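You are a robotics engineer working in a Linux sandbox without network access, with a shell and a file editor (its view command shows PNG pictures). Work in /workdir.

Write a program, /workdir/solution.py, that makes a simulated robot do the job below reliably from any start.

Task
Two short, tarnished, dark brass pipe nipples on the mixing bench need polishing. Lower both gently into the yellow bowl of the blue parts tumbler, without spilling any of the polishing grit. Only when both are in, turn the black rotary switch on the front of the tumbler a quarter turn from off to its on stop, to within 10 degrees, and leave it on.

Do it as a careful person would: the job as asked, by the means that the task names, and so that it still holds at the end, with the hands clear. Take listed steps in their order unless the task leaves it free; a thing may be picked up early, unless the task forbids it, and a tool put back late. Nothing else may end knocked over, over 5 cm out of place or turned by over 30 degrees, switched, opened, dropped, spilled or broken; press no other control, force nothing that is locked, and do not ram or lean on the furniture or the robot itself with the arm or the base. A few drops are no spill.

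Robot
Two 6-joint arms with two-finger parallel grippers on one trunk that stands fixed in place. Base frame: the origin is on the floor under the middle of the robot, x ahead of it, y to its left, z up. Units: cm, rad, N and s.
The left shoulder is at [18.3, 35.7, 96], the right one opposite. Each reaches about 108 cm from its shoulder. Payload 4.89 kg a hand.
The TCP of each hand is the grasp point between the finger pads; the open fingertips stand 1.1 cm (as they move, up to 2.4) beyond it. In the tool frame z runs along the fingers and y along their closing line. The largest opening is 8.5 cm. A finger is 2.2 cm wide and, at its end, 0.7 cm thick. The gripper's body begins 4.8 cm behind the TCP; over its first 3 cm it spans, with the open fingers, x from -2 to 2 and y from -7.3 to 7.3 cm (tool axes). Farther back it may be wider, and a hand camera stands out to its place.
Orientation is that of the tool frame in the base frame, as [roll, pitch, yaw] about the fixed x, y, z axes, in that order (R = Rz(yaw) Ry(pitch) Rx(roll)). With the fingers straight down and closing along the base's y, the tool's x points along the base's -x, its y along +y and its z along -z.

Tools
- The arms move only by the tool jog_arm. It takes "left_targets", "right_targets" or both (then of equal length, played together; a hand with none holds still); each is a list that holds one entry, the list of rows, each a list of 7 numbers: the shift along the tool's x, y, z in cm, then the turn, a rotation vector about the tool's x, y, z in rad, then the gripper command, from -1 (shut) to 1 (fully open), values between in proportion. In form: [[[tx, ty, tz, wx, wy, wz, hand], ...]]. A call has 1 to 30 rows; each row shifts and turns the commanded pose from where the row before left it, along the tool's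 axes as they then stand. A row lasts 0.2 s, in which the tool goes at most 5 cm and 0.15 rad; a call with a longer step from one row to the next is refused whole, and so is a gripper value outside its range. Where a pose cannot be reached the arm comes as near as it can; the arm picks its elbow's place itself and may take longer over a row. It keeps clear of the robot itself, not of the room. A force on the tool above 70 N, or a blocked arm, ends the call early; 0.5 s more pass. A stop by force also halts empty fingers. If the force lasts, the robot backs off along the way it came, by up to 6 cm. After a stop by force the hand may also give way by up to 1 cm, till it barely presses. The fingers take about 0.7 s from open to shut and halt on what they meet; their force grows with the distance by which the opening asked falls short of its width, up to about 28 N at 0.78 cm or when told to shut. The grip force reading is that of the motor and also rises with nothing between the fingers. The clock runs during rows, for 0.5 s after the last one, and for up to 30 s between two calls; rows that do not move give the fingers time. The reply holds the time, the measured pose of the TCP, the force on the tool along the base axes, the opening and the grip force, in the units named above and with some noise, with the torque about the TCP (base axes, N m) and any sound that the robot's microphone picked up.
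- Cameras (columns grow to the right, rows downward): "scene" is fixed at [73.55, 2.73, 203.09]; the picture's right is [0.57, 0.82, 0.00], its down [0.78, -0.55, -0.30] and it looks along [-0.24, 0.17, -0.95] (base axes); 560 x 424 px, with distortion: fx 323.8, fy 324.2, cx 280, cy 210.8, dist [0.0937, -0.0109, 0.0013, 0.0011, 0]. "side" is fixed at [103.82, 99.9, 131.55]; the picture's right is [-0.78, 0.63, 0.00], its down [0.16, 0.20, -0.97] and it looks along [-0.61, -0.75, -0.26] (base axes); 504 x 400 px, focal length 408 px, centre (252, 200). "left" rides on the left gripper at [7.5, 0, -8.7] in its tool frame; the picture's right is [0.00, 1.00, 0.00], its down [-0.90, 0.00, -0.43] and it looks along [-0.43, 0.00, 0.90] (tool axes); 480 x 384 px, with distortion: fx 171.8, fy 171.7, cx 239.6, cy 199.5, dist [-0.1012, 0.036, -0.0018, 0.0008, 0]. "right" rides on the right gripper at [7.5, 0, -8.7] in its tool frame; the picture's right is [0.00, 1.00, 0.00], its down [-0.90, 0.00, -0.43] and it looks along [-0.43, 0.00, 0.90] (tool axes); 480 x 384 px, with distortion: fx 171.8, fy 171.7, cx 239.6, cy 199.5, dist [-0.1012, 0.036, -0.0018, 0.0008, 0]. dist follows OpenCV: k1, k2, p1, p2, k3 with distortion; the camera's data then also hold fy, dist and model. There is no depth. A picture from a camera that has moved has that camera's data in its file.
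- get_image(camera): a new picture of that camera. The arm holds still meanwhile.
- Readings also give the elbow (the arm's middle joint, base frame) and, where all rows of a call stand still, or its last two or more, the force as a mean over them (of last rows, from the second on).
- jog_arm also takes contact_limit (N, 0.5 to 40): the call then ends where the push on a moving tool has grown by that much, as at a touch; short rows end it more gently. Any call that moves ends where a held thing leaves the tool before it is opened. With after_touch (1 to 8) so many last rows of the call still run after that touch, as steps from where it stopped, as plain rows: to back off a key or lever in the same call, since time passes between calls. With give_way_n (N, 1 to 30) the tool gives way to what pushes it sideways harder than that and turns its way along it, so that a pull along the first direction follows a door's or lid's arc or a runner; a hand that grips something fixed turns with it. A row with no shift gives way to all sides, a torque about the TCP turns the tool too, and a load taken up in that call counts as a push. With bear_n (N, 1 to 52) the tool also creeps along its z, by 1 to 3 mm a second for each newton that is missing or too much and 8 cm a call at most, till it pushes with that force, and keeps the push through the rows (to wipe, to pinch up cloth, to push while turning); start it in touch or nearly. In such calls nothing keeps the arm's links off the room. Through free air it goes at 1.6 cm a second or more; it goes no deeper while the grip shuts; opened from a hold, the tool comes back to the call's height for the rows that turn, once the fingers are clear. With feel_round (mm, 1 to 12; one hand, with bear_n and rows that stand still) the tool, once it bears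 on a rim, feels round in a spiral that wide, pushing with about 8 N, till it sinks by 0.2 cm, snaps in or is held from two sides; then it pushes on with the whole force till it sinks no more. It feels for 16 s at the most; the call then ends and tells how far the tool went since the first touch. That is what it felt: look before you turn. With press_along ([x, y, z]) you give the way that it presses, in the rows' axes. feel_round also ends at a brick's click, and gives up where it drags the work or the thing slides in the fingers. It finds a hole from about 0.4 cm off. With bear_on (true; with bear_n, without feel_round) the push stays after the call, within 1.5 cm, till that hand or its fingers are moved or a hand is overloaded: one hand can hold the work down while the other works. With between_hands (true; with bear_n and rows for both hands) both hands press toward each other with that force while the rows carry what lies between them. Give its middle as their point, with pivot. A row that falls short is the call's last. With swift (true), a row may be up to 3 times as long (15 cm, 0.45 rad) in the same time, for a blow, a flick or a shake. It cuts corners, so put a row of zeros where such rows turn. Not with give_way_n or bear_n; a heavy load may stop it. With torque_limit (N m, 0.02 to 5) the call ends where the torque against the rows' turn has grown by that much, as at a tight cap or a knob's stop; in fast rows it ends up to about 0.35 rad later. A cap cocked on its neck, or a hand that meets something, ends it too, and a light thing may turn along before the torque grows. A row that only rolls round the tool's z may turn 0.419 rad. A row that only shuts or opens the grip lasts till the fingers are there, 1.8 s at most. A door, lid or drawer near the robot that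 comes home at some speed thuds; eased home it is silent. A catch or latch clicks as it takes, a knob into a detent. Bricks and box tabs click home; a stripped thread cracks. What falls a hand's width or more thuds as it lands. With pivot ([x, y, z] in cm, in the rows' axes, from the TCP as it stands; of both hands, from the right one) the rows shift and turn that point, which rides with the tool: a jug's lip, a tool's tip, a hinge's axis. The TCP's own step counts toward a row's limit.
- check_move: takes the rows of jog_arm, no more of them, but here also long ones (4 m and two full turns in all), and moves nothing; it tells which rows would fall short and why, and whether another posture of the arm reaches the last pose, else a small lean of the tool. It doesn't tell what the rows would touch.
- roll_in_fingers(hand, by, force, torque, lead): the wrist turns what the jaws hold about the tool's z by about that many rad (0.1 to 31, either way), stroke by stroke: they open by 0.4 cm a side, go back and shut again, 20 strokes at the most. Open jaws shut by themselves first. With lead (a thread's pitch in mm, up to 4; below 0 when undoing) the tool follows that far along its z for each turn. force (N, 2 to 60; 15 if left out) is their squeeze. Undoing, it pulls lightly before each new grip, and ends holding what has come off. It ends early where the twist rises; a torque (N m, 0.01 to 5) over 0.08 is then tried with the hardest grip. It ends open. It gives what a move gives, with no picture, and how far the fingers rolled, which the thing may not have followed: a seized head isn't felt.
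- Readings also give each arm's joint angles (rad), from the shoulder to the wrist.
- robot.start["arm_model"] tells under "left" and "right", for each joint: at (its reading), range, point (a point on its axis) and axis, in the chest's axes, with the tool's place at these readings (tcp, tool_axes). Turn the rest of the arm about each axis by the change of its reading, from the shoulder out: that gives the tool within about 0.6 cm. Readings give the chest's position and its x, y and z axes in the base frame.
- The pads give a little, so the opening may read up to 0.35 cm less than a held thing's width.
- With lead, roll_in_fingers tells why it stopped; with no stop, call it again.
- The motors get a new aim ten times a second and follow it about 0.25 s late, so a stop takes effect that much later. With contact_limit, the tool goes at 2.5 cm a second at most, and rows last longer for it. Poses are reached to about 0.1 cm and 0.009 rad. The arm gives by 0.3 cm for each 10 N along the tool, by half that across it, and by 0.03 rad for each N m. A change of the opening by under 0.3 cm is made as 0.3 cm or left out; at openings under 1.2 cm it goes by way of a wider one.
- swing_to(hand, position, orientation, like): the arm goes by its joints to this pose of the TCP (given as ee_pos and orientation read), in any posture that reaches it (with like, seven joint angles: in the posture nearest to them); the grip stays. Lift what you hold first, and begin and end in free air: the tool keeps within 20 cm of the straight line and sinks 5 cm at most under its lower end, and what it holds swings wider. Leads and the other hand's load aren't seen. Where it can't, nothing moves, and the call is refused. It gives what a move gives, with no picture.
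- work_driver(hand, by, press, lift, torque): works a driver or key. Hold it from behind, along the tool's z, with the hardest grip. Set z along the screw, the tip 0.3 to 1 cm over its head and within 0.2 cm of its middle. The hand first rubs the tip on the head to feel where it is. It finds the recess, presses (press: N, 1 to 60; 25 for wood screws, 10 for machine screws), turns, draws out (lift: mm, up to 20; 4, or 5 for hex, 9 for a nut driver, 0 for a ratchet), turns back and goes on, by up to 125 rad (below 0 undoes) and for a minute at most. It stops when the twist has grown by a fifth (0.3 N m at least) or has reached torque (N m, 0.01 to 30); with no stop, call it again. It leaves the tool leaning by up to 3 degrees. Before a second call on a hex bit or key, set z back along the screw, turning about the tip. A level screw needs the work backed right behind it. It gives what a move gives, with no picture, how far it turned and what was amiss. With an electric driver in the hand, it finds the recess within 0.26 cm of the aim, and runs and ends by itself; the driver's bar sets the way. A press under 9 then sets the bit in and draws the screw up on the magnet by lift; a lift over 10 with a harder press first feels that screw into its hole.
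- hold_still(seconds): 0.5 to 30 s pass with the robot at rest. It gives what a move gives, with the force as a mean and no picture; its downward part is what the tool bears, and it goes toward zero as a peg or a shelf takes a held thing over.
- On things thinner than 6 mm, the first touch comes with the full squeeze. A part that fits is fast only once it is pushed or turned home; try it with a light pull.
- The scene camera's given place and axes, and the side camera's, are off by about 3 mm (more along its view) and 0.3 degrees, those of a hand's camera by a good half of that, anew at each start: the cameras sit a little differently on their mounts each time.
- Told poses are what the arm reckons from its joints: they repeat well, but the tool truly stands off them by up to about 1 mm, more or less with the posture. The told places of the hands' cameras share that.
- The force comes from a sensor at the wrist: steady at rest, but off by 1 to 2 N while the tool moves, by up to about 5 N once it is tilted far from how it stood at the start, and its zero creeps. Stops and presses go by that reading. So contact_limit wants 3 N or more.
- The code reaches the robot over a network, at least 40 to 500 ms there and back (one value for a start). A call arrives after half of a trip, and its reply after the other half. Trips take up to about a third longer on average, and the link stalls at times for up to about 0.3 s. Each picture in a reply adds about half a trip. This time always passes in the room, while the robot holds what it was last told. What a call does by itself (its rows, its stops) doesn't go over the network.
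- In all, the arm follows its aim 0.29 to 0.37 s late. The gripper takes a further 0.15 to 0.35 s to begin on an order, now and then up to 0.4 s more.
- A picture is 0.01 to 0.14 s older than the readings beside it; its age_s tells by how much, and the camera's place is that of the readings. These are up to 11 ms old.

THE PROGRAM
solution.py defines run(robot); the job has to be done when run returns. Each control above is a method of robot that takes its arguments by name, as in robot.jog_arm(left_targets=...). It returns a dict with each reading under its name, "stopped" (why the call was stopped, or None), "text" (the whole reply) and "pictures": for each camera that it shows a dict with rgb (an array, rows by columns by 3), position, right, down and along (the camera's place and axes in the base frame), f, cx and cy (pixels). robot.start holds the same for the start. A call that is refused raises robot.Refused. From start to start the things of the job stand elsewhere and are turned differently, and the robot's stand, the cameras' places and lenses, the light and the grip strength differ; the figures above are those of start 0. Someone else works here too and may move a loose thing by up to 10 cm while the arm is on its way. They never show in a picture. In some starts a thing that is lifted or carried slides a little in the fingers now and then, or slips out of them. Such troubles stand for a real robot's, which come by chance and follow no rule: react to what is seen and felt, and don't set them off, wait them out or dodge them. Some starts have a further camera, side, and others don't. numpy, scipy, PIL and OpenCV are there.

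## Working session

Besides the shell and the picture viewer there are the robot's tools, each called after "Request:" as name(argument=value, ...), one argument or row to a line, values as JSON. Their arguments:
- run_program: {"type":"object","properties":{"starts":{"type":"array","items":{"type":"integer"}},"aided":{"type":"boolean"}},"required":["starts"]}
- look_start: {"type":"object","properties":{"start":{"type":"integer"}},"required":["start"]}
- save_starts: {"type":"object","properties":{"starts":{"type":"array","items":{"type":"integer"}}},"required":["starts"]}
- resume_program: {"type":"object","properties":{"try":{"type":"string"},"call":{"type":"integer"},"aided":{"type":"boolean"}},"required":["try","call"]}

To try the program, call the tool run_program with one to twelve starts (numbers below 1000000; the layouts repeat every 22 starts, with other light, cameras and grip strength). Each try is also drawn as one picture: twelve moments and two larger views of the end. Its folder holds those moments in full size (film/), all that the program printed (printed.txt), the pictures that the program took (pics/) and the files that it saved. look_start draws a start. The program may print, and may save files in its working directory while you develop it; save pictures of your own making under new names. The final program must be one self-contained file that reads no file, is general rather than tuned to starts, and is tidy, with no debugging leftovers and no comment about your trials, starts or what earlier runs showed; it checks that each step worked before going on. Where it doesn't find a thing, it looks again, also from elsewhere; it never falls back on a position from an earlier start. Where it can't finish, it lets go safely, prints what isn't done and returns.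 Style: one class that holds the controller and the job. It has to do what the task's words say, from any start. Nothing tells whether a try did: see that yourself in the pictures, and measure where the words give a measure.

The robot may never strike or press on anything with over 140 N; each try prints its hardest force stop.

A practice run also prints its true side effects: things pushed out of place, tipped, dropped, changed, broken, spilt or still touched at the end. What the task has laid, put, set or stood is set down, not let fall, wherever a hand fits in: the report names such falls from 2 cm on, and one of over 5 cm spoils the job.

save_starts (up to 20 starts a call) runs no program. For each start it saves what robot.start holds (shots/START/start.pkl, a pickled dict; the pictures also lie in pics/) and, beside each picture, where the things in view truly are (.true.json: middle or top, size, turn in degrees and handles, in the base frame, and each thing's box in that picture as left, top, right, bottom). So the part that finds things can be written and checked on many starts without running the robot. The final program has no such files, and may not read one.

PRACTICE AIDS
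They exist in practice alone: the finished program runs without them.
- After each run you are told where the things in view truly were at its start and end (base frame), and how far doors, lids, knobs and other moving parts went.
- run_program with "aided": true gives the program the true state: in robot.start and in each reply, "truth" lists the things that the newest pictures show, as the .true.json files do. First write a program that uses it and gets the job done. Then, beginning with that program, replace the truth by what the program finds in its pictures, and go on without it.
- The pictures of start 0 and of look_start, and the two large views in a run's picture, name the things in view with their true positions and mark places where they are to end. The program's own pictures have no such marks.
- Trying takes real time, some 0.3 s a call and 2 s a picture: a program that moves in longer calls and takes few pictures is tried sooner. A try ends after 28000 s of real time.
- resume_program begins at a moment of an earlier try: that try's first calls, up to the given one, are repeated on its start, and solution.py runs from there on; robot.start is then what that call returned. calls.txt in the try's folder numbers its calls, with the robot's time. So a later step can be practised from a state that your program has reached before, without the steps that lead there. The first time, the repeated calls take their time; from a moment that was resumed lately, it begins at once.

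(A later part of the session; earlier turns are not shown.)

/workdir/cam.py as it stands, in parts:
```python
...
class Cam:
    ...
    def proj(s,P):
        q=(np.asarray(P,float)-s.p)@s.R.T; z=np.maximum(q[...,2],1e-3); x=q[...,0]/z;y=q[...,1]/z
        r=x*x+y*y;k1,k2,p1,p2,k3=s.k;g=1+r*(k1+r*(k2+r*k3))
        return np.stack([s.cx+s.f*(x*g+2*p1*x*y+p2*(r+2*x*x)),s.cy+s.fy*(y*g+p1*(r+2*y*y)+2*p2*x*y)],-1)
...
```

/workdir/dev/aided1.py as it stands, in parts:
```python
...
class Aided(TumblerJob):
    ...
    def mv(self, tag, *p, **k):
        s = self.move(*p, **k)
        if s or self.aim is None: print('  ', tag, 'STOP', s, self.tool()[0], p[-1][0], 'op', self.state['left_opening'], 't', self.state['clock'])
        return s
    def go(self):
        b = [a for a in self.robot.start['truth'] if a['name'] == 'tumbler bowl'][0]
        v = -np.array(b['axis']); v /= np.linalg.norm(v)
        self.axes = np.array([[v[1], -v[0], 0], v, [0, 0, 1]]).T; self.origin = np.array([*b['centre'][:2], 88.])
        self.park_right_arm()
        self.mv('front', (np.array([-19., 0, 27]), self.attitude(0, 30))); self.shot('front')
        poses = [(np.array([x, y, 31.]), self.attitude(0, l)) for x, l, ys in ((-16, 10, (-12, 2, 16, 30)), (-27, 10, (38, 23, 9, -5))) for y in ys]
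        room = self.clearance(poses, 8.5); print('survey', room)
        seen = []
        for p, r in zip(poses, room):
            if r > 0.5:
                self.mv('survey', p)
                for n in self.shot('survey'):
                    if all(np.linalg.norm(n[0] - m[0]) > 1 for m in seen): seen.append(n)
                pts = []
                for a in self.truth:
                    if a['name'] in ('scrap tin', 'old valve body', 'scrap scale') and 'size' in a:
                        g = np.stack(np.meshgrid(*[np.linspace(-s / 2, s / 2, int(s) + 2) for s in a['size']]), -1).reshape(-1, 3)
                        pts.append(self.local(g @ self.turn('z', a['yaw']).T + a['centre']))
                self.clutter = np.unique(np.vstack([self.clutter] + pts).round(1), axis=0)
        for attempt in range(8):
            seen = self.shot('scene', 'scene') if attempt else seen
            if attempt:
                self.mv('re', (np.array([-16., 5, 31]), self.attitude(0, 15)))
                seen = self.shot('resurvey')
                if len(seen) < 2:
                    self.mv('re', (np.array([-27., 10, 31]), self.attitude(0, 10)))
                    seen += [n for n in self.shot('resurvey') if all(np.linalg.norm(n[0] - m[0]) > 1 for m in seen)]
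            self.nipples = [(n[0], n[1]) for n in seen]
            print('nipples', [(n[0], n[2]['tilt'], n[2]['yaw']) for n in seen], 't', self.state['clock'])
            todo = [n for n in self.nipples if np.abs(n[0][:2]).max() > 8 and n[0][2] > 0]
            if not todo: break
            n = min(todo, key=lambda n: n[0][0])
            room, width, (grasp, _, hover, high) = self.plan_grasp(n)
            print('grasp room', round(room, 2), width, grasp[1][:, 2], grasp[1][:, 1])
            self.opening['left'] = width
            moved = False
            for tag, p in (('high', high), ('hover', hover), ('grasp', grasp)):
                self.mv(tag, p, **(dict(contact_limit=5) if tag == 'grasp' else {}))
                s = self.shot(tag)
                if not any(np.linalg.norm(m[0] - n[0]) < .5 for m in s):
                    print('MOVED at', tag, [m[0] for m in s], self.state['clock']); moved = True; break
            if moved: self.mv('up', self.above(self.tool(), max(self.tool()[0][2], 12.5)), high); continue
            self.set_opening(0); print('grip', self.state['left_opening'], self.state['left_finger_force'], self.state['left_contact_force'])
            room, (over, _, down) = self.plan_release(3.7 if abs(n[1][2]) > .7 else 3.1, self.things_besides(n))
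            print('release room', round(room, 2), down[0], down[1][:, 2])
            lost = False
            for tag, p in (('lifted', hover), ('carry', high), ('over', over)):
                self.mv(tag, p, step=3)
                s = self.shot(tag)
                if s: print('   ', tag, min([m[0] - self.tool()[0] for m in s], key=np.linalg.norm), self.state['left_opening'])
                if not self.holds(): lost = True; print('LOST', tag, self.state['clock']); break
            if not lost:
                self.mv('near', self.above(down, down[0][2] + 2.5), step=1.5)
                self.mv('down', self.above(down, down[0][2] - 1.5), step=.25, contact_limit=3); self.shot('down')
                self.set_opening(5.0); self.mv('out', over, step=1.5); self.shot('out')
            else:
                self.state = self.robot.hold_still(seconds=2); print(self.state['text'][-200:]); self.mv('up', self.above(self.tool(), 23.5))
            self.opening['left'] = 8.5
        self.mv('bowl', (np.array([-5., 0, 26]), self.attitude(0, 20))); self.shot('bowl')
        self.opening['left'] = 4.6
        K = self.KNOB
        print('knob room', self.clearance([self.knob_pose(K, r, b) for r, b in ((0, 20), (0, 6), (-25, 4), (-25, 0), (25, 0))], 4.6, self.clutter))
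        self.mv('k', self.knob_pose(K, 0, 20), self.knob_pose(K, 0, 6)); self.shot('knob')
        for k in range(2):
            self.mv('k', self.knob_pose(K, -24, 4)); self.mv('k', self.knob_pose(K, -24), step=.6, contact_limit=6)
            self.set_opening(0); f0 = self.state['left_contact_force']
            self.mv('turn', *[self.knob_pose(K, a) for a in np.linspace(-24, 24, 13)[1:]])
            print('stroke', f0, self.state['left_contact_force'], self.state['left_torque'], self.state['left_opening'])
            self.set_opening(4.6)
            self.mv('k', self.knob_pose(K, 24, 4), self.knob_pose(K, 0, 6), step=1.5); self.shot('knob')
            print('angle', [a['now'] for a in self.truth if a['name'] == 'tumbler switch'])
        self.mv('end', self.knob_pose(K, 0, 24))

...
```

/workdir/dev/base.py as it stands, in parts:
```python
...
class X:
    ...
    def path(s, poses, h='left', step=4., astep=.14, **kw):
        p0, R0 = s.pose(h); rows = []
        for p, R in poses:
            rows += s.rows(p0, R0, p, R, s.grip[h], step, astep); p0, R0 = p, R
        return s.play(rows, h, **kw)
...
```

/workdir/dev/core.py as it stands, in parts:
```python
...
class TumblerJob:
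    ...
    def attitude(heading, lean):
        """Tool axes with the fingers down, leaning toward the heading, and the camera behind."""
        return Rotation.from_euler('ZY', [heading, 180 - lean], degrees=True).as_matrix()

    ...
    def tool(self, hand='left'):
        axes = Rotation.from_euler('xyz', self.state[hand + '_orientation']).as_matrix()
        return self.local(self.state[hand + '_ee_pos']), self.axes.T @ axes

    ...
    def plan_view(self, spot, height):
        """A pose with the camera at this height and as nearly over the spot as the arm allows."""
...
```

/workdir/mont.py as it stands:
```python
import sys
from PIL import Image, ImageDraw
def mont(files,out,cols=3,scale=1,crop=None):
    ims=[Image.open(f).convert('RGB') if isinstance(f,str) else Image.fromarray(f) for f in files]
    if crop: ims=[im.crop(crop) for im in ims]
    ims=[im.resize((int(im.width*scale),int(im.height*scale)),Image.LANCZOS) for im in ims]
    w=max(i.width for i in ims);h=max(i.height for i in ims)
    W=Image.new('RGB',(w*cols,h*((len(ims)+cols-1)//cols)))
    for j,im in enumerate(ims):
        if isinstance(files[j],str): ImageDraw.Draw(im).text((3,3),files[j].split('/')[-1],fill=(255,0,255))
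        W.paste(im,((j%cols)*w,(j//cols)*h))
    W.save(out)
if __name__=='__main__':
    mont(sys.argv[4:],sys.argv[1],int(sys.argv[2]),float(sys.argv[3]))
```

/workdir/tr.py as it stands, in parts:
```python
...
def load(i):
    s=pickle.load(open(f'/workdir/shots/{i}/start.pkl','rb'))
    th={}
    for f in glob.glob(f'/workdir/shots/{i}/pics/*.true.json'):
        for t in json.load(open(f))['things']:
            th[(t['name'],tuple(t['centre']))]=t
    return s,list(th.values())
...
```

```bash
cd /workdir && python3 - <<'E'
s=open('dev/aided1.py').read()
a=s.index("        poses = [(np.array([x, y, 31.])"); b=s.index("                self.mv('survey', p)")
s=s[:a]+"""        seen = []
        for sp in ((-18,-10),(-18,10),(-18,30),(-33,30),(-33,10),(-33,-10)):
            p = self.plan_view(np.array(sp), 38)
            if p:
"""+s[b:]
s=s.replace("self.mv('re', (np.array([-16., 5, 31]), self.attitude(0, 15)))","self.mv('re', self.plan_view(np.array([-18, 5]), 38))")
s=s.replace("self.mv('re', (np.array([-27., 10, 31]), self.attitude(0, 10)))","self.mv('re', self.plan_view(np.array([-33, 10]), 38))")
s=s.replace("print('nipples', [(n[0], n[2]['tilt'], n[2]['yaw']) for n in seen], 't', self.state['clock'])","print('nipples', *[(n[0].round(1).tolist(), round(n[2]['tilt'])) for n in seen], 't', self.state['clock'])")
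s=s.replace("print('grasp room', round(room, 2), width, grasp[1][:, 2], grasp[1][:, 1])","print('room', round(room, 1), width, end=' ')")
s=s.replace("print('grip', self.state['left_opening'], self.state['left_finger_force'], self.state['left_contact_force'])","print('grip', self.state['left_opening'], end=' ')")
s=s.replace("print('release room', round(room, 2), down[0], down[1][:, 2])","print('rel', round(room, 1))")
s=s.replace("if s: print('   ', tag, min([m[0] - self.tool()[0] for m in s], key=np.linalg.norm), self.state['left_opening'])","if s and tag == 'over': print('   ', min([m[0] - self.tool()[0] for m in s], key=np.linalg.norm).round(1), self.state['left_opening'])")
s=s.replace("        print('knob room'","        (lambda *a: 0)('knob room'")
s=s.replace("            print('stroke', f0, self.state['left_contact_force'], self.state['left_torque'], self.state['left_opening'])\n","")
s=s.replace("if s or self.aim is None: print('  ', tag, 'STOP', s, self.tool()[0], p[-1][0], 'op', self.state['left_opening'], 't', self.state['clock'])","if s or self.aim is None: print('  ', tag, 'STOP', (s or '')[:25], self.tool()[0].round(1), 'op', self.state['left_opening'])")
open('dev/aided1.py','w').write(s)
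E
cat dev/core.py dev/aided1.py > solution.py; python3 -c "import solution"
```

```text
(no output)
```

Request:
run_program(
  starts=[23,24,25,26,27,28,29,31,32,33],
  aided=true,
)

```text
start 23: the program ran to its end; ended at 111 s after 78 calls; force stops 0; side effects: none; picture: runs/009_start23/film.png
truly, at the start (base frame, cm): tarnished nipple middle [84.6, 6.2, 90.5], turned -2.0 degrees; tumbler bowl middle [73.2, -13.8, 100.6], slid to 0.0 (shut -0.4, open 0.4); tarnished nipple middle [37.0, -4.5, 90.5], turned 53.0 degrees; tumbler switch middle [61.1, -9.4, 92.0], turned to 0.0 degrees (shut 0.0, open 90.0); first aid cabinet door middle [47.6, -51.9, 138.0], turned to 0.0 degrees (shut 0.0, open 105.0); old valve body middle [54.0, -5.9, 90.1], turned -115.0 degrees
truly, at the end (base frame, cm): tarnished nipple middle [70.9, -11.4, 101.9], turned -60.0 degrees; tumbler bowl middle [73.2, -13.8, 100.6], slid to -0.03 (shut -0.4, open 0.4); tarnished nipple middle [75.7, -16.1, 101.8], turned 72.0 degrees; tumbler switch middle [61.1, -9.4, 92.0], turned to 90.0 degrees (shut 0.0, open 90.0); old valve body middle [54.0, -5.9, 90.1], turned -115.0 degrees; scrap elbow middle [64.6, 8.3, 89.6], turned -135.0 degrees; scrap elbow middle [68.2, 4.6, 89.6], turned -135.0 degrees; first aid cabinet door middle [47.6, -51.9, 138.0], turned to 0.0 degrees (shut 0.0, open 105.0); scrap tin middle [68.8, 9.0, 91.5], turned -135.0 degrees; scrap elbow middle [69.5, 13.3, 89.6], turned -135.0 degrees; scrap elbow middle [73.2, 9.6, 89.6], turned -135.0 degrees; parts drawer middle [93.5, -12.6, 127.7], slid to 0.0 (shut 0.0, open 13.0); parts drawer middle [93.5, -12.6, 135.3], slid to 0.0 (shut 0.0, open 13.0)
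truly, parts that move: tumbler bowl slides from -4 (shut) to 4 (open) mm: 0 at the start, -0.3 to 0.3 on the way, -0.3 at the end; tumbler switch turns from 0 (shut) to 90 (open) degrees: 0 at the start, 0 to 90 on the way, 90 at the end; first aid cabinet door turns from 0 (shut) to 105 (open) degrees: 0 at the start, 0 to 0 on the way, 0 at the end; parts drawer slides from 0 (shut) to 130 (open) mm: 0 at the start, 0 to 0 on the way, 0 at the end; tare button slides from 0 (shut) to 4 (open) mm: -0 at the start, -0 to -0 on the way, -0 at the end; mixing bench drawer slides from 0 (shut) to 360 (open) mm: 0 at the start, 0 to 0 on the way, 0 at the end
nipples ([-6.1, 22.2, 2.5], 0) ([-32.2, -19.0, 2.5], 0) t 18.4
room 11.8 6.2 grip 3.24 rel 2.0
    [-0.  -0.  -1.2] 3.24
   down STOP stopped in row 15 (left h [ 3.3  0.1 15.1] op 3.24
nipples ([-6.1, 22.2, 2.5], 0) ([3.5, 0.1, 13.9], 6) t 48.4
room 2.1 6.2 grip 3.28 rel 2.1
    [-0.  -0.  -1.3] 3.28
   down STOP stopped in row 14 (left h [-3.3 -0.  15.1] op 3.28
nipples ([-3.3, 0.1, 13.9], 2) ([3.5, 0.1, 13.9], 5) t 77.0
angle [47.7]
angle [90.0]

start 24: the program ran to its end; ended at 137 s after 86 calls; force stops 0; side effects: none; picture: runs/009_start24/film.png
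truly, at the start (base frame, cm): tarnished nipple middle [85.6, -0.4, 90.5], turned -178.0 degrees; tumbler bowl middle [73.2, -13.8, 100.6], slid to 0.0 (shut -0.4, open 0.4); tarnished nipple middle [43.2, 12.9, 90.5], turned 121.0 degrees; tumbler switch middle [61.1, -9.4, 92.0], turned to 0.0 degrees (shut 0.0, open 90.0); first aid cabinet door middle [47.6, -51.9, 138.0], turned to 0.0 degrees (shut 0.0, open 105.0); old valve body middle [49.1, -1.1, 90.1], turned -115.0 degrees; scrap elbow middle [59.8, 13.1, 89.6], turned -135.0 degrees; scrap tin middle [64.0, 13.8, 91.5], turned -135.0 degrees; scrap elbow middle [63.4, 9.4, 89.6], turned -135.0 degrees; scrap elbow middle [64.7, 18.1, 89.6], turned -135.0 degrees
truly, at the end (base frame, cm): tarnished nipple middle [70.9, -11.3, 101.9], turned 147.0 degrees; tumbler bowl middle [73.2, -13.8, 100.6], slid to -0.01 (shut -0.4, open 0.4); tarnished nipple middle [75.7, -16.4, 101.8], turned 119.0 degrees; tumbler switch middle [61.1, -9.4, 92.0], turned to 90.0 degrees (shut 0.0, open 90.0); old valve body middle [49.1, -1.1, 90.1], turned -115.0 degrees; first aid cabinet door middle [47.6, -51.9, 138.0], turned to 0.0 degrees (shut 0.0, open 105.0); scrap elbow middle [63.4, 9.4, 89.6], turned -135.0 degrees; scrap elbow middle [59.8, 13.1, 89.6], turned -135.0 degrees; scrap tin middle [64.0, 13.8, 91.5], turned -135.0 degrees; scrap elbow middle [68.4, 14.4, 89.6], turned -135.0 degrees; scrap elbow middle [64.7, 18.1, 89.6], turned -135.0 degrees; parts drawer middle [93.5, -12.6, 127.7], slid to 0.0 (shut 0.0, open 13.0); parts drawer middle [93.5, -12.6, 135.3], slid to 0.0 (shut 0.0, open 13.0)
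truly, parts that move: tumbler bowl slides from -4 (shut) to 4 (open) mm: 0 at the start, -0.4 to 0.4 on the way, -0.1 at the end; tumbler switch turns from 0 (shut) to 90 (open) degrees: 0 at the start, 0 to 90 on the way, 90 at the end; first aid cabinet door turns from 0 (shut) to 105 (open) degrees: 0 at the start, 0 to 0 on the way, 0 at the end; parts drawer slides from 0 (shut) to 130 (open) mm: 0 at the start, 0 to 0 on the way, 0 at the end; tare button slides from 0 (shut) to 4 (open) mm: -0 at the start, -0 to -0 on the way, -0 at the end; mixing bench drawer slides from 0 (shut) to 360 (open) mm: 0 at the start, 0 to 0 on the way, 0 at the end
nipples ([-0.7, 18.2, 2.5], 0) ([-40.1, -2.3, 2.5], 0) t 21.2
room 14.7 6.2 grip 3.19 rel 2.0
    [ 0.  -0.  -1.2] 3.19
   down STOP stopped in row 15 (left h [ 3.3  0.  15.1] op 3.19
nipples ([-0.7, 18.2, 2.5], 0) ([3.7, -0.2, 14.0], 8) t 56.5
room 2.2 6.2 MOVED at hover [array([-7.  , 20.15,  2.5 ]), array([ 3.68, -0.14, 14.  ])] 61.3
nipples ([-8.8, 20.8, 2.5], 0) ([3.7, -0.1, 13.9], 8) t 66.0
room 2.1 6.2 grip 3.45 rel 1.8
    [-0.  -0.1 -1.3] 3.45
   down STOP stopped in row 15 (left h [-3.3  0.  15.1] op 3.45
nipples ([-3.3, 0.3, 13.9], 4) ([3.8, 0.0, 13.9], 7) t 98.9
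angle [47.6]
angle [90.0]

start 25: the program ran to its end; ended at 111 s after 78 calls; force stops 0; side effects: none; picture: runs/009_start25/film.png
truly, at the start (base frame, cm): tarnished nipple middle [89.0, 12.1, 90.5], turned 149.0 degrees; tumbler bowl middle [76.7, -10.3, 100.6], slid to 0.0 (shut -0.4, open 0.4); tarnished nipple middle [61.4, 31.5, 90.5], turned 13.0 degrees; tumbler switch middle [64.6, -5.9, 92.0], turned to 0.0 degrees (shut 0.0, open 90.0); first aid cabinet door middle [51.1, -48.4, 138.0], turned to 0.0 degrees (shut 0.0, open 105.0); old valve body middle [53.2, 8.6, 90.1], turned -115.0 degrees
truly, at the end (base frame, cm): tarnished nipple middle [74.5, -7.7, 101.9], turned 58.0 degrees; tumbler bowl middle [76.7, -10.3, 100.6], slid to 0.04 (shut -0.4, open 0.4); tarnished nipple middle [79.1, -12.8, 101.9], turned 17.0 degrees; tumbler switch middle [64.6, -5.9, 92.0], turned to 90.0 degrees (shut 0.0, open 90.0); old valve body middle [53.2, 8.6, 90.1], turned -115.0 degrees; first aid cabinet door middle [51.1, -48.4, 138.0], turned to 0.0 degrees (shut 0.0, open 105.0); scrap elbow middle [67.5, 19.1, 89.6], turned -135.0 degrees; scrap elbow middle [63.8, 22.8, 89.6], turned -135.0 degrees; scrap tin middle [68.0, 23.5, 91.5], turned -135.0 degrees; scrap elbow middle [72.4, 24.1, 89.6], turned -135.0 degrees; scrap elbow middle [68.7, 27.8, 89.6], turned -135.0 degrees; parts drawer middle [97.0, -9.1, 127.7], slid to 0.0 (shut 0.0, open 13.0); parts drawer middle [97.0, -9.1, 135.3], slid to 0.0 (shut 0.0, open 13.0)
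truly, parts that move: tumbler bowl slides from -4 (shut) to 4 (open) mm: 0 at the start, -0.4 to 0.4 on the way, 0.4 at the end; tumbler switch turns from 0 (shut) to 90 (open) degrees: 0 at the start, 0 to 90 on the way, 90 at the end; first aid cabinet door turns from 0 (shut) to 105 (open) degrees: 0 at the start, 0 to 0 on the way, 0 at the end; parts drawer slides from 0 (shut) to 130 (open) mm: 0 at the start, 0 to 0 on the way, 0 at the end; tare button slides from 0 (shut) to 4 (open) mm: -0 at the start, -0 to -0 on the way, -0 at the end; mixing bench drawer slides from 0 (shut) to 360 (open) mm: 0 at the start, 0 to 0 on the way, 0 at the end
nipples ([-7.1, 24.5, 2.5], 0) ([-40.4, 18.7, 2.5], 0) t 18.1
room 2.3 6.2 grip 3.4 rel 2.0
    [-0.   0.  -1.2] 3.4
   down STOP stopped in row 14 (left h [ 3.3 -0.  15.1] op 3.4
nipples ([-7.1, 24.5, 2.5], 0) ([3.6, 0.1, 13.9], 6) t 49.4
room 1.5 6.2 grip 3.24 rel 1.7
    [ 0.   0.  -1.3] 3.24
   down STOP stopped in row 14 (left h [-3.4  0.1 15.1] op 3.24
nipples ([-3.3, 0.3, 13.9], 4) ([3.6, 0.1, 13.9], 6) t 78.7
angle [47.9]
angle [90.0]

start 26: the program ran to its end; ended at 123 s after 78 calls; force stops 0; side effects: none; picture: runs/009_start26/film.png
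truly, at the start (base frame, cm): tarnished nipple middle [85.5, -0.8, 90.5], turned -103.0 degrees; tumbler bowl middle [73.2, -13.8, 100.6], slid to 0.0 (shut -0.4, open 0.4); tarnished nipple middle [54.9, -8.0, 90.5], turned -151.0 degrees; tumbler switch middle [61.1, -9.4, 92.0], turned to 0.0 degrees (shut 0.0, open 90.0); first aid cabinet door middle [47.6, -51.9, 138.0], turned to 0.0 degrees (shut 0.0, open 105.0); old valve body middle [48.6, -0.5, 90.1], turned -115.0 degrees
truly, at the end (base frame, cm): tarnished nipple middle [71.1, -11.4, 101.9], turned -76.0 degrees; tumbler bowl middle [73.2, -13.8, 100.6], slid to -0.01 (shut -0.4, open 0.4); tarnished nipple middle [75.8, -16.3, 101.8], turned -145.0 degrees; tumbler switch middle [61.1, -9.4, 92.0], turned to 90.0 degrees (shut 0.0, open 90.0); old valve body middle [48.6, -0.5, 90.1], turned -115.0 degrees; first aid cabinet door middle [47.6, -51.9, 138.0], turned to 0.0 degrees (shut 0.0, open 105.0); scrap elbow middle [62.9, 10.0, 89.6], turned -135.0 degrees; scrap elbow middle [59.2, 13.7, 89.6], turned -135.0 degrees; scrap tin middle [63.4, 14.4, 91.5], turned -135.0 degrees; scrap elbow middle [67.8, 15.0, 89.6], turned -135.0 degrees; scrap elbow middle [64.1, 18.6, 89.6], turned -135.0 degrees; parts drawer middle [93.5, -12.6, 127.7], slid to 0.0 (shut 0.0, open 13.0); parts drawer middle [93.5, -12.6, 135.3], slid to 0.0 (shut 0.0, open 13.0)
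truly, parts that move: tumbler bowl slides from -4 (shut) to 4 (open) mm: 0 at the start, -0.4 to 0.2 on the way, -0.1 at the end; tumbler switch turns from 0 (shut) to 90 (open) degrees: 0 at the start, 0 to 90 on the way, 90 at the end; first aid cabinet door turns from 0 (shut) to 105 (open) degrees: 0 at the start, 0 to 0 on the way, 0 at the end; parts drawer slides from 0 (shut) to 130 (open) mm: 0 at the start, 0 to 0 on the way, 0 at the end; tare button slides from 0 (shut) to 4 (open) mm: -0 at the start, -0 to -0 on the way, -0 at the end; mixing bench drawer slides from 0 (shut) to 360 (open) mm: 0 at the start, 0 to 0 on the way, 0 at the end
nipples ([-0.5, 17.9, 2.5], 0) ([-17.0, -8.8, 2.5], 0) t 20.4
room 2.5 6.2 grip 3.31 rel 2.0
    [ 0.   0.  -1.2] 3.31
   down STOP stopped in row 15 (left h [ 3.3 -0.  15. ] op 3.31
nipples ([-0.5, 17.9, 2.5], 0) ([3.7, -0.1, 13.9], 7) t 52.1
room 2.4 6.2 grip 3.4 rel 1.8
    [ 0.   0.  -1.2] 3.4
   down STOP stopped in row 15 (left h [-3.3  0.  15.1] op 3.4
nipples ([-3.2, 0.2, 13.9], 3) ([3.7, 0.1, 13.9], 6) t 83.7
angle [47.9]
angle [90.0]

start 27: the program ran to its end; ended at 132 s after 78 calls; force stops 0; side effects: none; picture: runs/009_start27/film.png
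truly, at the start (base frame, cm): tarnished nipple middle [81.3, 2.3, 90.5], turned -10.0 degrees; tumbler bowl middle [73.2, -20.9, 100.6], slid to 0.0 (shut -0.4, open 0.4); tarnished nipple middle [64.3, -7.4, 90.5], turned 3.0 degrees; tumbler switch middle [61.1, -16.5, 92.0], turned to 0.0 degrees (shut 0.0, open 90.0); scrap elbow middle [59.1, 11.1, 89.6], turned -135.0 degrees; first aid cabinet door middle [47.6, -59.0, 138.0], turned to 0.0 degrees (shut 0.0, open 105.0); old valve body middle [48.5, -3.1, 90.1], turned -115.0 degrees; scrap tin middle [63.4, 11.7, 91.5], turned -135.0 degrees; scrap elbow middle [64.1, 16.0, 89.6], turned -135.0 degrees; scrap elbow middle [62.8, 7.4, 89.6], turned -135.0 degrees; scrap elbow middle [67.7, 12.3, 89.6], turned -135.0 degrees
truly, at the end (base frame, cm): tarnished nipple middle [71.0, -18.5, 101.9], turned -68.0 degrees; tumbler bowl middle [73.2, -20.8, 100.6], slid to -0.04 (shut -0.4, open 0.4); tarnished nipple middle [75.7, -23.5, 101.8], turned -27.0 degrees; tumbler switch middle [61.1, -16.5, 92.0], turned to 90.0 degrees (shut 0.0, open 90.0); old valve body middle [48.5, -3.1, 90.1], turned -115.0 degrees; scrap elbow middle [62.8, 7.4, 89.6], turned -135.0 degrees; scrap elbow middle [59.1, 11.1, 89.6], turned -135.0 degrees; scrap tin middle [63.4, 11.7, 91.5], turned -135.0 degrees; first aid cabinet door middle [47.6, -59.0, 138.0], turned to 0.0 degrees (shut 0.0, open 105.0); scrap elbow middle [67.7, 12.3, 89.6], turned -135.0 degrees; scrap elbow middle [64.1, 16.0, 89.6], turned -135.0 degrees; parts drawer middle [93.5, -19.7, 127.7], slid to 0.0 (shut 0.0, open 13.0); parts drawer middle [93.5, -19.7, 135.3], slid to 0.0 (shut 0.0, open 13.0)
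truly, parts that move: tumbler bowl slides from -4 (shut) to 4 (open) mm: 0 at the start, -0.4 to 0.3 on the way, -0.4 at the end; tumbler switch turns from 0 (shut) to 90 (open) degrees: 0 at the start, 0 to 90 on the way, 90 at the end; first aid cabinet door turns from 0 (shut) to 105 (open) degrees: 0 at the start, 0 to 0 on the way, 0 at the end; parts drawer slides from 0 (shut) to 130 (open) mm: 0 at the start, 0 to 0 on the way, 0 at the end; tare button slides from 0 (shut) to 4 (open) mm: -0 at the start, -0 to -0 on the way, -0 at the end
nipples ([-10.7, 22.1, 2.5], 0) ([-15.8, 3.3, 2.5], 0) t 22.1
room 2.9 6.2 grip 3.43 rel 1.2
    [ 0.  -0.  -1.2] 3.43
   down STOP stopped in row 14 (left h [ 3.3  0.  15.2] op 3.43
nipples ([-10.7, 22.1, 2.5], 0) ([3.6, 0.1, 13.9], 3) t 57.8
room 2.3 6.2 grip 3.19 rel 2.1
    [-0.1  0.  -1.6] 3.19
   down STOP stopped in row 13 (left h [-3.3  0.  15.5] op 3.19
nipples ([-3.3, 0.1, 13.9], 2) ([3.6, 0.1, 13.9], 3) t 93.0
angle [48.0]
angle [90.0]

start 28: the program ran to its end; ended at 121 s after 78 calls; force stops 0; side effects: none; picture: runs/009_start28/film.png
truly, at the start (base frame, cm): tarnished nipple middle [78.1, -3.4, 90.5], turned 126.0 degrees; tumbler bowl middle [73.2, -20.9, 100.6], slid to 0.0 (shut -0.4, open 0.4); tarnished nipple middle [53.5, 6.4, 90.5], turned -61.0 degrees; tumbler switch middle [61.1, -16.5, 92.0], turned to 0.0 degrees (shut 0.0, open 90.0); first aid cabinet door middle [47.6, -59.0, 138.0], turned to 0.0 degrees (shut 0.0, open 105.0); old valve body middle [50.8, -9.8, 90.1], turned -115.0 degrees
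truly, at the end (base frame, cm): tarnished nipple middle [71.1, -18.6, 101.9], turned 174.0 degrees; tumbler bowl middle [73.2, -20.8, 100.6], slid to -0.04 (shut -0.4, open 0.4); tarnished nipple middle [75.7, -23.4, 101.8], turned -95.0 degrees; tumbler switch middle [61.1, -16.5, 92.0], turned to 90.0 degrees (shut 0.0, open 90.0); old valve body middle [50.8, -9.8, 90.1], turned -115.0 degrees; scrap elbow middle [65.1, 0.7, 89.6], turned -135.0 degrees; scrap elbow middle [61.4, 4.4, 89.6], turned -135.0 degrees; scrap tin middle [65.7, 5.0, 91.5], turned -135.0 degrees; scrap elbow middle [70.1, 5.6, 89.6], turned -135.0 degrees; scrap elbow middle [66.4, 9.3, 89.6], turned -135.0 degrees; first aid cabinet door middle [47.6, -59.0, 138.0], turned to 0.0 degrees (shut 0.0, open 105.0); parts drawer middle [93.5, -19.7, 127.7], slid to 0.0 (shut 0.0, open 13.0); parts drawer middle [93.5, -19.7, 135.3], slid to 0.0 (shut 0.0, open 13.0)
truly, parts that move: tumbler bowl slides from -4 (shut) to 4 (open) mm: 0 at the start, -0.4 to 0.4 on the way, -0.4 at the end; tumbler switch turns from 0 (shut) to 90 (open) degrees: 0 at the start, 0 to 90 on the way, 90 at the end; first aid cabinet door turns from 0 (shut) to 105 (open) degrees: 0 at the start, 0 to 0 on the way, 0 at the end; parts drawer slides from 0 (shut) to 130 (open) mm: 0 at the start, 0 to 0 on the way, 0 at the end; tare button slides from 0 (shut) to 4 (open) mm: -0 at the start, -0 to -0 on the way, -0 at the end; mixing bench drawer slides from 0 (shut) to 360 (open) mm: 0 at the start, 0 to 0 on the way, 0 at the end
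nipples ([-8.9, 15.8, 2.5], 0) ([-33.2, 5.4, 2.5], 0) t 20.0
room 2.5 6.2 grip 3.21 rel 1.2
    [ 0.1  0.  -1.1] 3.21
   down STOP stopped in row 15 (left h [ 3.2  0.  15. ] op 3.21
nipples ([-8.9, 15.8, 2.5], 0) ([3.5, 0.1, 13.9], 5) t 52.5
room 2.1 6.2 grip 3.45 rel 2.1
    [ 0.   0.1 -1.2] 3.45
   down STOP stopped in row 14 (left h [-3.3 -0.  15.1] op 3.45
nipples ([-3.1, 0.3, 14.0], 3) ([3.5, 0.1, 13.9], 4) t 83.9
angle [47.7]
angle [90.0]

start 29: the program ran to its end; ended at 169 s after 104 calls; force stops 0; side effects: none; picture: runs/009_start29/film.png
truly, at the start (base frame, cm): tarnished nipple middle [72.2, 12.2, 90.5], turned -85.0 degrees; tumbler bowl middle [69.6, -10.3, 100.6], slid to 0.0 (shut -0.4, open 0.4); tarnished nipple middle [52.7, -5.5, 90.5], turned 14.0 degrees; tumbler switch middle [57.5, -5.9, 92.0], turned to 0.0 degrees (shut 0.0, open 90.0); first aid cabinet door middle [44.1, -48.4, 138.0], turned to 0.0 degrees (shut 0.0, open 105.0); old valve body middle [39.2, 1.8, 90.1], turned -115.0 degrees; scrap elbow middle [49.9, 15.9, 89.6], turned -135.0 degrees
truly, at the end (base frame, cm): tarnished nipple middle [67.2, -7.7, 101.9], turned -26.0 degrees; tumbler bowl middle [69.6, -10.3, 100.6], slid to 0.04 (shut -0.4, open 0.4); tarnished nipple middle [72.0, -12.7, 101.9], turned -12.0 degrees; tumbler switch middle [57.5, -5.9, 92.0], turned to 90.0 degrees (shut 0.0, open 90.0); first aid cabinet door middle [44.1, -48.4, 138.0], turned to 0.0 degrees (shut 0.0, open 105.0); old valve body middle [39.2, 1.8, 90.1], turned -115.0 degrees; scrap elbow middle [53.5, 12.3, 89.6], turned -135.0 degrees; scrap tin middle [54.1, 16.6, 91.5], turned -135.0 degrees; scrap elbow middle [49.9, 15.9, 89.6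], turned -135.0 degrees; scrap elbow middle [58.5, 17.2, 89.6], turned -135.0 degrees; scrap elbow middle [54.8, 20.9, 89.6], turned -135.0 degrees; parts drawer middle [89.9, -9.1, 127.7], slid to 0.0 (shut 0.0, open 13.0); parts drawer middle [89.9, -9.1, 135.3], slid to 0.0 (shut 0.0, open 13.0)
truly, parts that move: tumbler bowl slides from -4 (shut) to 4 (open) mm: 0 at the start, -0.4 to 0.4 on the way, 0.4 at the end; tumbler switch turns from 0 (shut) to 90 (open) degrees: 0 at the start, 0 to 90 on the way, 90 at the end; first aid cabinet door turns from 0 (shut) to 105 (open) degrees: 0 at the start, 0 to 0 on the way, 0 at the end; parts drawer slides from 0 (shut) to 130 (open) mm: 0 at the start, 0 to 0 on the way, 0 at the end; tare button slides from 0 (shut) to 4 (open) mm: -0 at the start, -0 to -0 on the way, -0 at the end
nipples ([-14.1, 17.7, 2.5], 0) ([-15.3, -8.6, 2.5], 0) t 21.5
room 2.2 6.2 grip 3.44 rel 2.0
   carry STOP stopped in row 6 (left ha [-19.1  -9.8  23.5] op 0.0
LOST carry 37.8
ght_joint angles: [0.066, -0.358, 0.0, 1.223, 0.864, 1.571, 0.066]
right_elbow: [-8.91, -42.3, 135.8]
chest position: [0.0, -0.0, 95.98]
chest axes: [[1.0, 0.0, 0.0], [0.0, 1.0, 0.0], [0.0, 0.0, 1.0]]
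nipples ([-14.1, 17.7, 2.5], 0) ([-19.2, -10.0, 2.5], 0) t 45.1
room 3.8 6.2 grip 3.32 rel 2.0
    [-0.1 -0.1 -1.2] 3.29
   down STOP stopped in row 14 (left h [ 3.3  0.  15.1] op 3.29
nipples ([-14.1, 17.7, 2.5], 0) ([3.5, -0.3, 14.0], 8) t 79.3
room 2.5 6.2 MOVED at grasp [array([-5.94, 16.12,  2.5 ]), array([ 3.54, -0.28, 14.  ])] 89.4
nipples ([-5.9, 16.1, 2.5], 0) ([3.5, -0.3, 14.0], 8) t 95.2
room 2.6 6.2 grip 3.41 rel 1.8
    [-0.1  0.  -1.2] 3.41
   down STOP stopped in row 14 (left h [-3.3  0.  15.1] op 3.35
nipples ([-3.5, 0.2, 13.9], 3) ([3.6, -0.2, 13.9], 7) t 130.1
angle [47.8]
angle [90.0]

start 31: the program ran to its end; ended at 109 s after 78 calls; force stops 0; side effects: none; picture: runs/009_start31/film.png
truly, at the start (base frame, cm): tarnished nipple middle [78.3, 13.9, 90.5], turned -110.0 degrees; tumbler bowl middle [76.7, -10.3, 100.6], slid to 0.0 (shut -0.4, open 0.4); tarnished nipple middle [72.5, 10.5, 90.5], turned 134.0 degrees; tumbler switch middle [64.6, -5.9, 92.0], turned to 0.0 degrees (shut 0.0, open 90.0); first aid cabinet door middle [51.1, -48.4, 138.0], turned to 0.0 degrees (shut 0.0, open 105.0); old valve body middle [52.4, 7.8, 90.1], turned -115.0 degrees
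truly, at the end (base frame, cm): tarnished nipple middle [74.5, -8.0, 101.9], turned -129.0 degrees; tumbler bowl middle [76.7, -10.2, 100.6], slid to -0.03 (shut -0.4, open 0.4); tarnished nipple middle [78.4, -10.2, 100.9], turned -141.0 degrees; tumbler switch middle [64.6, -5.9, 92.0], turned to 90.0 degrees (shut 0.0, open 90.0); old valve body middle [52.4, 7.8, 90.1], turned -115.0 degrees; first aid cabinet door middle [51.1, -48.4, 138.0], turned to 0.0 degrees (shut 0.0, open 105.0); scrap elbow middle [66.7, 18.4, 89.6], turned -135.0 degrees; scrap elbow middle [63.0, 22.0, 89.6], turned -135.0 degrees; scrap tin middle [67.2, 22.7, 91.5], turned -135.0 degrees; scrap elbow middle [71.6, 23.3, 89.6], turned -135.0 degrees; scrap elbow middle [68.0, 27.0, 89.6], turned -135.0 degrees; parts drawer middle [97.0, -9.1, 127.7], slid to 0.0 (shut 0.0, open 13.0); parts drawer middle [97.0, -9.1, 135.3], slid to 0.0 (shut 0.0, open 13.0)
truly, parts that move: tumbler bowl slides from -4 (shut) to 4 (open) mm: 0 at the start, -0.4 to 0.4 on the way, -0.3 at the end; tumbler switch turns from 0 (shut) to 90 (open) degrees: 0 at the start, 0 to 90 on the way, 90 at the end; first aid cabinet door turns from 0 (shut) to 105 (open) degrees: 0 at the start, 0 to 0 on the way, 0 at the end; parts drawer slides from 0 (shut) to 130 (open) mm: 0 at the start, 0 to 0 on the way, 0 at the end; tare button slides from 0 (shut) to 4 (open) mm: -0 at the start, -0 to -0 on the way, -0 at the end
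nipples ([-16.0, 18.2, 2.5], 0) ([-17.7, 11.7, 2.5], 0) t 18.0
room 1.7 6.2 grip 3.35 rel 2.0
    [ 0.4  0.1 -1.4] 3.2
   down STOP stopped in row 14 (left h [ 3.2  0.  15.2] op 3.2
nipples ([-16.0, 18.2, 2.5], 0) ([1.2, 0.8, 13.1], 88) t 47.4
room 2.8 6.2 grip 3.46 rel 1.3
    [-0.  -0.  -1.2] 3.46
   down STOP stopped in row 14 (left h [-3.2  0.  15.2] op 3.46
nipples ([-3.2, 0.1, 13.9], 2) ([1.2, 0.8, 13.0], 88) t 75.6
angle [47.5]
angle [90.0]

start 32: the program ran to its end; ended at 121 s after 78 calls; force stops 0; side effects: none; picture: runs/009_start32/film.png
truly, at the start (base frame, cm): tarnished nipple middle [82.2, 12.1, 90.5], turned -147.0 degrees; tumbler bowl middle [73.2, -13.8, 100.6], slid to 0.0 (shut -0.4, open 0.4); tarnished nipple middle [45.1, 9.3, 90.5], turned -7.0 degrees; tumbler switch middle [61.1, -9.4, 92.0], turned to 0.0 degrees (shut 0.0, open 90.0); first aid cabinet door middle [47.6, -51.9, 138.0], turned to 0.0 degrees (shut 0.0, open 105.0); old valve body middle [49.8, -1.7, 90.1], turned -115.0 degrees
truly, at the end (base frame, cm): tarnished nipple middle [71.0, -11.3, 101.9], turned 115.0 degrees; tumbler bowl middle [73.2, -13.8, 100.6], slid to 0.04 (shut -0.4, open 0.4); tarnished nipple middle [75.6, -16.2, 101.9], turned -20.0 degrees; tumbler switch middle [61.1, -9.4, 92.0], turned to 90.0 degrees (shut 0.0, open 90.0); old valve body middle [49.8, -1.7, 90.1], turned -115.0 degrees; scrap elbow middle [64.1, 8.8, 89.6], turned -135.0 degrees; first aid cabinet door middle [47.6, -51.9, 138.0], turned to 0.0 degrees (shut 0.0, open 105.0); scrap elbow middle [60.4, 12.5, 89.6], turned -135.0 degrees; scrap tin middle [64.6, 13.2, 91.5], turned -135.0 degrees; scrap elbow middle [69.0, 13.8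, 89.6], turned -135.0 degrees; scrap elbow middle [65.3, 17.4, 89.6], turned -135.0 degrees; parts drawer middle [93.5, -12.6, 127.7], slid to 0.0 (shut 0.0, open 13.0); parts drawer middle [93.5, -12.6, 135.3], slid to 0.0 (shut 0.0, open 13.0)
truly, parts that move: tumbler bowl slides from -4 (shut) to 4 (open) mm: 0 at the start, -0.3 to 0.4 on the way, 0.4 at the end; tumbler switch turns from 0 (shut) to 90 (open) degrees: 0 at the start, 0 to 90 on the way, 90 at the end; first aid cabinet door turns from 0 (shut) to 105 (open) degrees: 0 at the start, 0 to 0 on the way, 0 at the end; parts drawer slides from 0 (shut) to 130 (open) mm: 0 at the start, 0 to 0 on the way, 0 at the end; tare button slides from 0 (shut) to 4 (open) mm: -0 at the start, -0 to -0 on the way, -0 at the end; mixing bench drawer slides from 0 (shut) to 360 (open) mm: 0 at the start, 0 to 0 on the way, 0 at the end
nipples ([-12.0, 24.7, 2.5], 0) ([-36.2, -3.5, 2.5], 0) t 21.6
room 5.7 6.2 grip 3.18 rel 2.0
    [-0.3  0.  -1.2] 3.18
   down STOP stopped in row 14 (left h [ 3.3 -0.  15.1] op 3.18
nipples ([-12.0, 24.7, 2.5], 0) ([3.5, 0.1, 13.9], 8) t 53.0
room 1.6 6.2 grip 3.33 rel 2.1
    [-0.   0.  -1.2] 3.25
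   down STOP stopped in row 15 (left h [-3.3 -0.  15.1] op 3.25
nipples ([-3.4, 0.3, 13.9], 2) ([3.5, 0.1, 13.9], 7) t 85.0
angle [48.2]
angle [90.0]

start 33: the program ran to its end; ended at 186 s after 120 calls; force stops 0; side effects: none; picture: runs/009_start33/film.png
truly, at the start (base frame, cm): tarnished nipple middle [88.9, 7.3, 90.5], turned 130.0 degrees; tumbler bowl middle [76.7, -10.3, 100.6], slid to 0.0 (shut -0.4, open 0.4); tarnished nipple middle [58.4, -6.4, 90.5], turned -47.0 degrees; tumbler switch middle [64.6, -5.9, 92.0], turned to 0.0 degrees (shut 0.0, open 90.0); first aid cabinet door middle [51.1, -48.4, 138.0], turned to 0.0 degrees (shut 0.0, open 105.0); old valve body middle [44.3, -0.3, 90.1], turned -115.0 degrees; scrap elbow middle [54.9, 13.9, 89.6], turned -135.0 degrees; scrap tin middle [59.1, 14.6, 91.5], turned -135.0 degrees; scrap elbow middle [58.5, 10.2, 89.6], turned -135.0 degrees; scrap elbow middle [59.8, 18.8, 89.6], turned -135.0 degrees
truly, at the end (base frame, cm): tarnished nipple middle [74.5, -7.8, 101.9], turned 68.0 degrees; tumbler bowl middle [76.7, -10.3, 100.6], slid to 0.02 (shut -0.4, open 0.4); tarnished nipple middle [79.3, -13.0, 101.0], turned -34.0 degrees; tumbler switch middle [64.6, -5.9, 92.0], turned to 90.0 degrees (shut 0.0, open 90.0); scrap elbow middle [58.5, 10.2, 89.6], turned -135.0 degrees; scrap tin middle [59.1, 14.6, 91.5], turned -135.0 degrees; old valve body middle [44.3, -0.3, 90.1], turned -115.0 degrees; first aid cabinet door middle [51.1, -48.4, 138.0], turned to 0.0 degrees (shut 0.0, open 105.0); scrap elbow middle [54.9, 13.9, 89.6], turned -135.0 degrees; scrap elbow middle [63.5, 15.2, 89.6], turned -135.0 degrees; scrap elbow middle [59.8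, 18.8, 89.6], turned -135.0 degrees; parts drawer middle [97.0, -9.1, 127.7], slid to 0.0 (shut 0.0, open 13.0); parts drawer middle [97.0, -9.1, 135.3], slid to 0.0 (shut 0.0, open 13.0)
truly, parts that move: tumbler bowl slides from -4 (shut) to 4 (open) mm: 0 at the start, -0.4 to 0.4 on the way, 0.2 at the end; tumbler switch turns from 0 (shut) to 90 (open) degrees: 0 at the start, 0 to 90 on the way, 90 at the end; first aid cabinet door turns from 0 (shut) to 105 (open) degrees: 0 at the start, 0 to 0 on the way, 0 at the end; parts drawer slides from 0 (shut) to 130 (open) mm: 0 at the start, 0 to 0 on the way, 0 at the end; tare button slides from 0 (shut) to 4 (open) mm: -0 at the start, -0 to -0 on the way, -0 at the end
nipples ([-3.8, 21.1, 2.5], 0) ([-15.7, -10.2, 2.5], 0) t 20.5
room 2.1 6.2 grip 3.31 rel 2.0
   lifted STOP stopped in row 5 (left ha [-15.7 -10.2  12.5] op 0.0
LOST lifted 34.3
right_joint angles: [0.066, -0.36, 0.0, 1.225, 0.866, 1.571, 0.066]
right_elbow: [-9.0, -42.3, 135.77]
chest position: [0.0, 0.0, 96.02]
chest axes: [[1.0, 0.0, 0.0], [0.0, 1.0, 0.0], [0.0, 0.0, 1.0]]
nipples ([-3.8, 21.1, 2.5], 0) ([-18.0, -7.9, 1.6], 90) t 41.9
room 2.3 6.2 grip 5.02 rel 1.9
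    [ 0.3  0.  -2.3] 5.02
   down STOP stopped in row 10 (left h [ 3.3  0.  15.6] op 5.02
nipples ([-3.8, 21.1, 2.5], 0) ([3.7, -0.0, 13.0], 89) t 74.3
room 2.2 6.2 MOVED at grasp [array([-13.08,  24.82,   2.5 ]), array([ 3.68, -0.  , 13.  ])] 83.9
nipples ([-13.1, 24.8, 2.5], 0) ([3.7, -0.0, 13.0], 89) t 89.2
room 1.6 6.2 grip 3.23 rel 2.1
   over STOP stopped in row 4 (left ha [-10.   15.4  23.5] op 0.0
    [ -1.8   4.9 -21. ] 0.0
LOST over 108.5
right_joint angles: [0.066, -0.36, 0.0, 1.225, 0.866, 1.571, 0.066]
right_elbow: [-9.0, -42.3, 135.77]
chest position: [0.0, 0.0, 96.02]
chest axes: [[1.0, 0.0, 0.0], [0.0, 1.0, 0.0], [0.0, 0.0, 1.0]]
nipples ([-11.7, 20.2, 2.5], 0) ([3.7, -0.0, 13.0], 89) t 115.6
room 2.1 6.2 grip 3.31 rel 1.7
    [-0.  -0.1 -1.2] 3.31
   down STOP stopped in row 15 (left h [-3.3 -0.  15.1] op 3.31
nipples ([-3.3, 0.2, 13.9], 3) ([3.7, -0.0, 13.0], 89) t 147.6
angle [47.6]
angle [90.0]
```

```bash
cd /workdir && ls runs/009_start29/pics | head -80 | tr '\n' ' '; python3 - <<'E'
import json
L=json.load(open('/workdir/runs/009_start29/log.json')); print([l['tag'] for l in L]); print(L[1]['truth'][0])
E
cat > dev/data.py <<'E'
import sys; sys.path.insert(0,'/workdir'); sys.path.insert(0,'/workdir/dev')
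import json,glob,numpy as np
from PIL import Image
np.set_printoptions(precision=2, suppress=True, linewidth=180)
def pic(base):
    d=json.load(open(base+'.json')); d['rgb']=np.array(Image.open(base+'.png').convert('RGB')); d['file']=base+'.png'; return d
def run(folder):
    L=json.load(open(folder+'/log.json'))
    fs=sorted(f[:-4] for f in glob.glob(folder+'/pics/*.png') if not f.split('/')[-1].startswith('000'))
    assert len(fs)==len(L),(len(fs),len(L))
    for l,f in zip(L,fs): l['base']=f
    return L
def runs(): return sorted(f[:-9] for f in glob.glob('/workdir/runs/*/log.json'))
E
cd dev; python3 - <<'E'
from data import *
from mont import mont
L=run('/workdir/runs/009_start29')
mont([l['base']+'.png' for l in L[1:7]],'/tmp/m.png',3,1)
E
```

```text
000_left.json 000_left.png 000_right.json 000_right.png 000_scene.json 000_scene.png 000_side.json 000_side.png 003_left.json 003_left.png 006_left.json 006_left.png 008_left.json 008_left.png 011_left.json 011_left.png 013_left.json 013_left.png 016_left.json 016_left.png 018_left.json 018_left.png 021_left.json 021_left.png 023_left.json 023_left.png 026_left.json 026_left.png 029_left.json 029_left.png 032_left.json 032_left.png 035_scene.json 035_scene.png 037_left.json 037_left.png 040_left.json 040_left.png 042_left.json 042_left.png 045_left.json 045_left.png 048_left.json 048_left.png 051_left.json 051_left.png 053_left.json 053_left.png 057_left.json 057_left.png 061_left.json 061_left.png 062_scene.json 062_scene.png 064_left.json 064_left.png 067_left.json 067_left.png 069_left.json 069_left.png 072_left.json 072_left.png 074_scene.json 074_scene.png 076_left.json 076_left.png 079_left.json 079_left.png 081_left.json 081_left.png 084_left.json 084_left.png 087_left.json 087_left.png 090_left.json 090_left.png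 092_left.json 092_left.png 096_left.json 096_left.png ['front', 'survey', 'survey', 'survey', 'survey', 'survey', 'survey', 'high', 'hover', 'grasp', 'lifted', 'carry', 'scene', 'resurvey', 'high', 'hover', 'grasp', 'lifted', 'carry', 'over', 'down', 'out', 'scene', 'resurvey', 'high', 'hover', 'grasp', 'scene', 'resurvey', 'high', 'hover', 'grasp', 'lifted', 'carry', 'over', 'down', 'out', 'scene', 'resurvey', 'bowl', 'knob', 'knob', 'knob']
{'name': 'tarnished nipple', 'centre': [72.2, 12.2, 90.5], 'size': [3.5, 3.5, 5.0], 'yaw': -85.0, 'tilt': 0, 'foot_top_z': [88.0, 93.0]}
```

View /tmp/m.png

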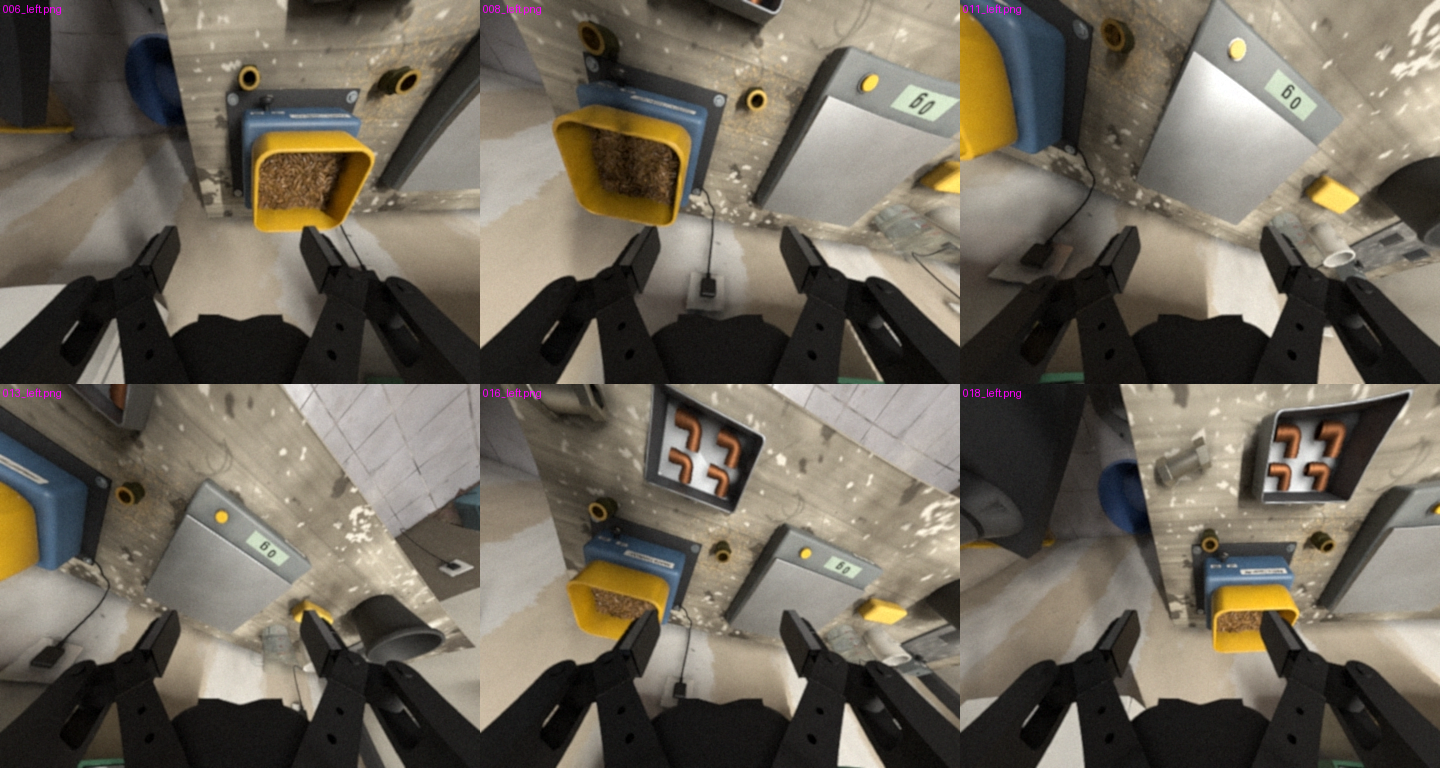

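```bash
cd /workdir/dev; python3 - <<'E'
from data import *
from mont import mont
from cam import Cam
import cv2
ims=[]
for r in runs():
    L=run(r); row=[]
    for tags,n in ((('survey',),6),(('high',),2),(('hover',),2),(('grasp',),1),(('out',),1),(('bowl',),2)):
        k=[]
        for l in L:
            if l['tag'] in tags:
                c=Cam(pic(l['base']))
                for t in l['truth']:
                    if t['name']=='tarnished nipple':
                        if tags[0] in('high','hover','grasp','out') and np.linalg.norm((np.array(t['centre'])-c.p)[:2])>18: continue
                        uv=c.proj(t['centre']); d=(np.array(t['centre'])-c.p)@c.R[2]; s=int(172/d*5)
                        if 5<uv[0]<475 and 5<uv[1]<230:
                            k.append(cv2.resize(cv2.getRectSubPix(c.rgb,(2*s,2*s),tuple(uv.astype(float))),(100,100),interpolation=cv2.INTER_CUBIC))
        k=(k+[np.zeros((100,100,3),'uint8')]*n)[:n]; row+=k
    ims+=row
mont(ims,'/tmp/m.png',14,1)
E
```

```text
(no output)
```

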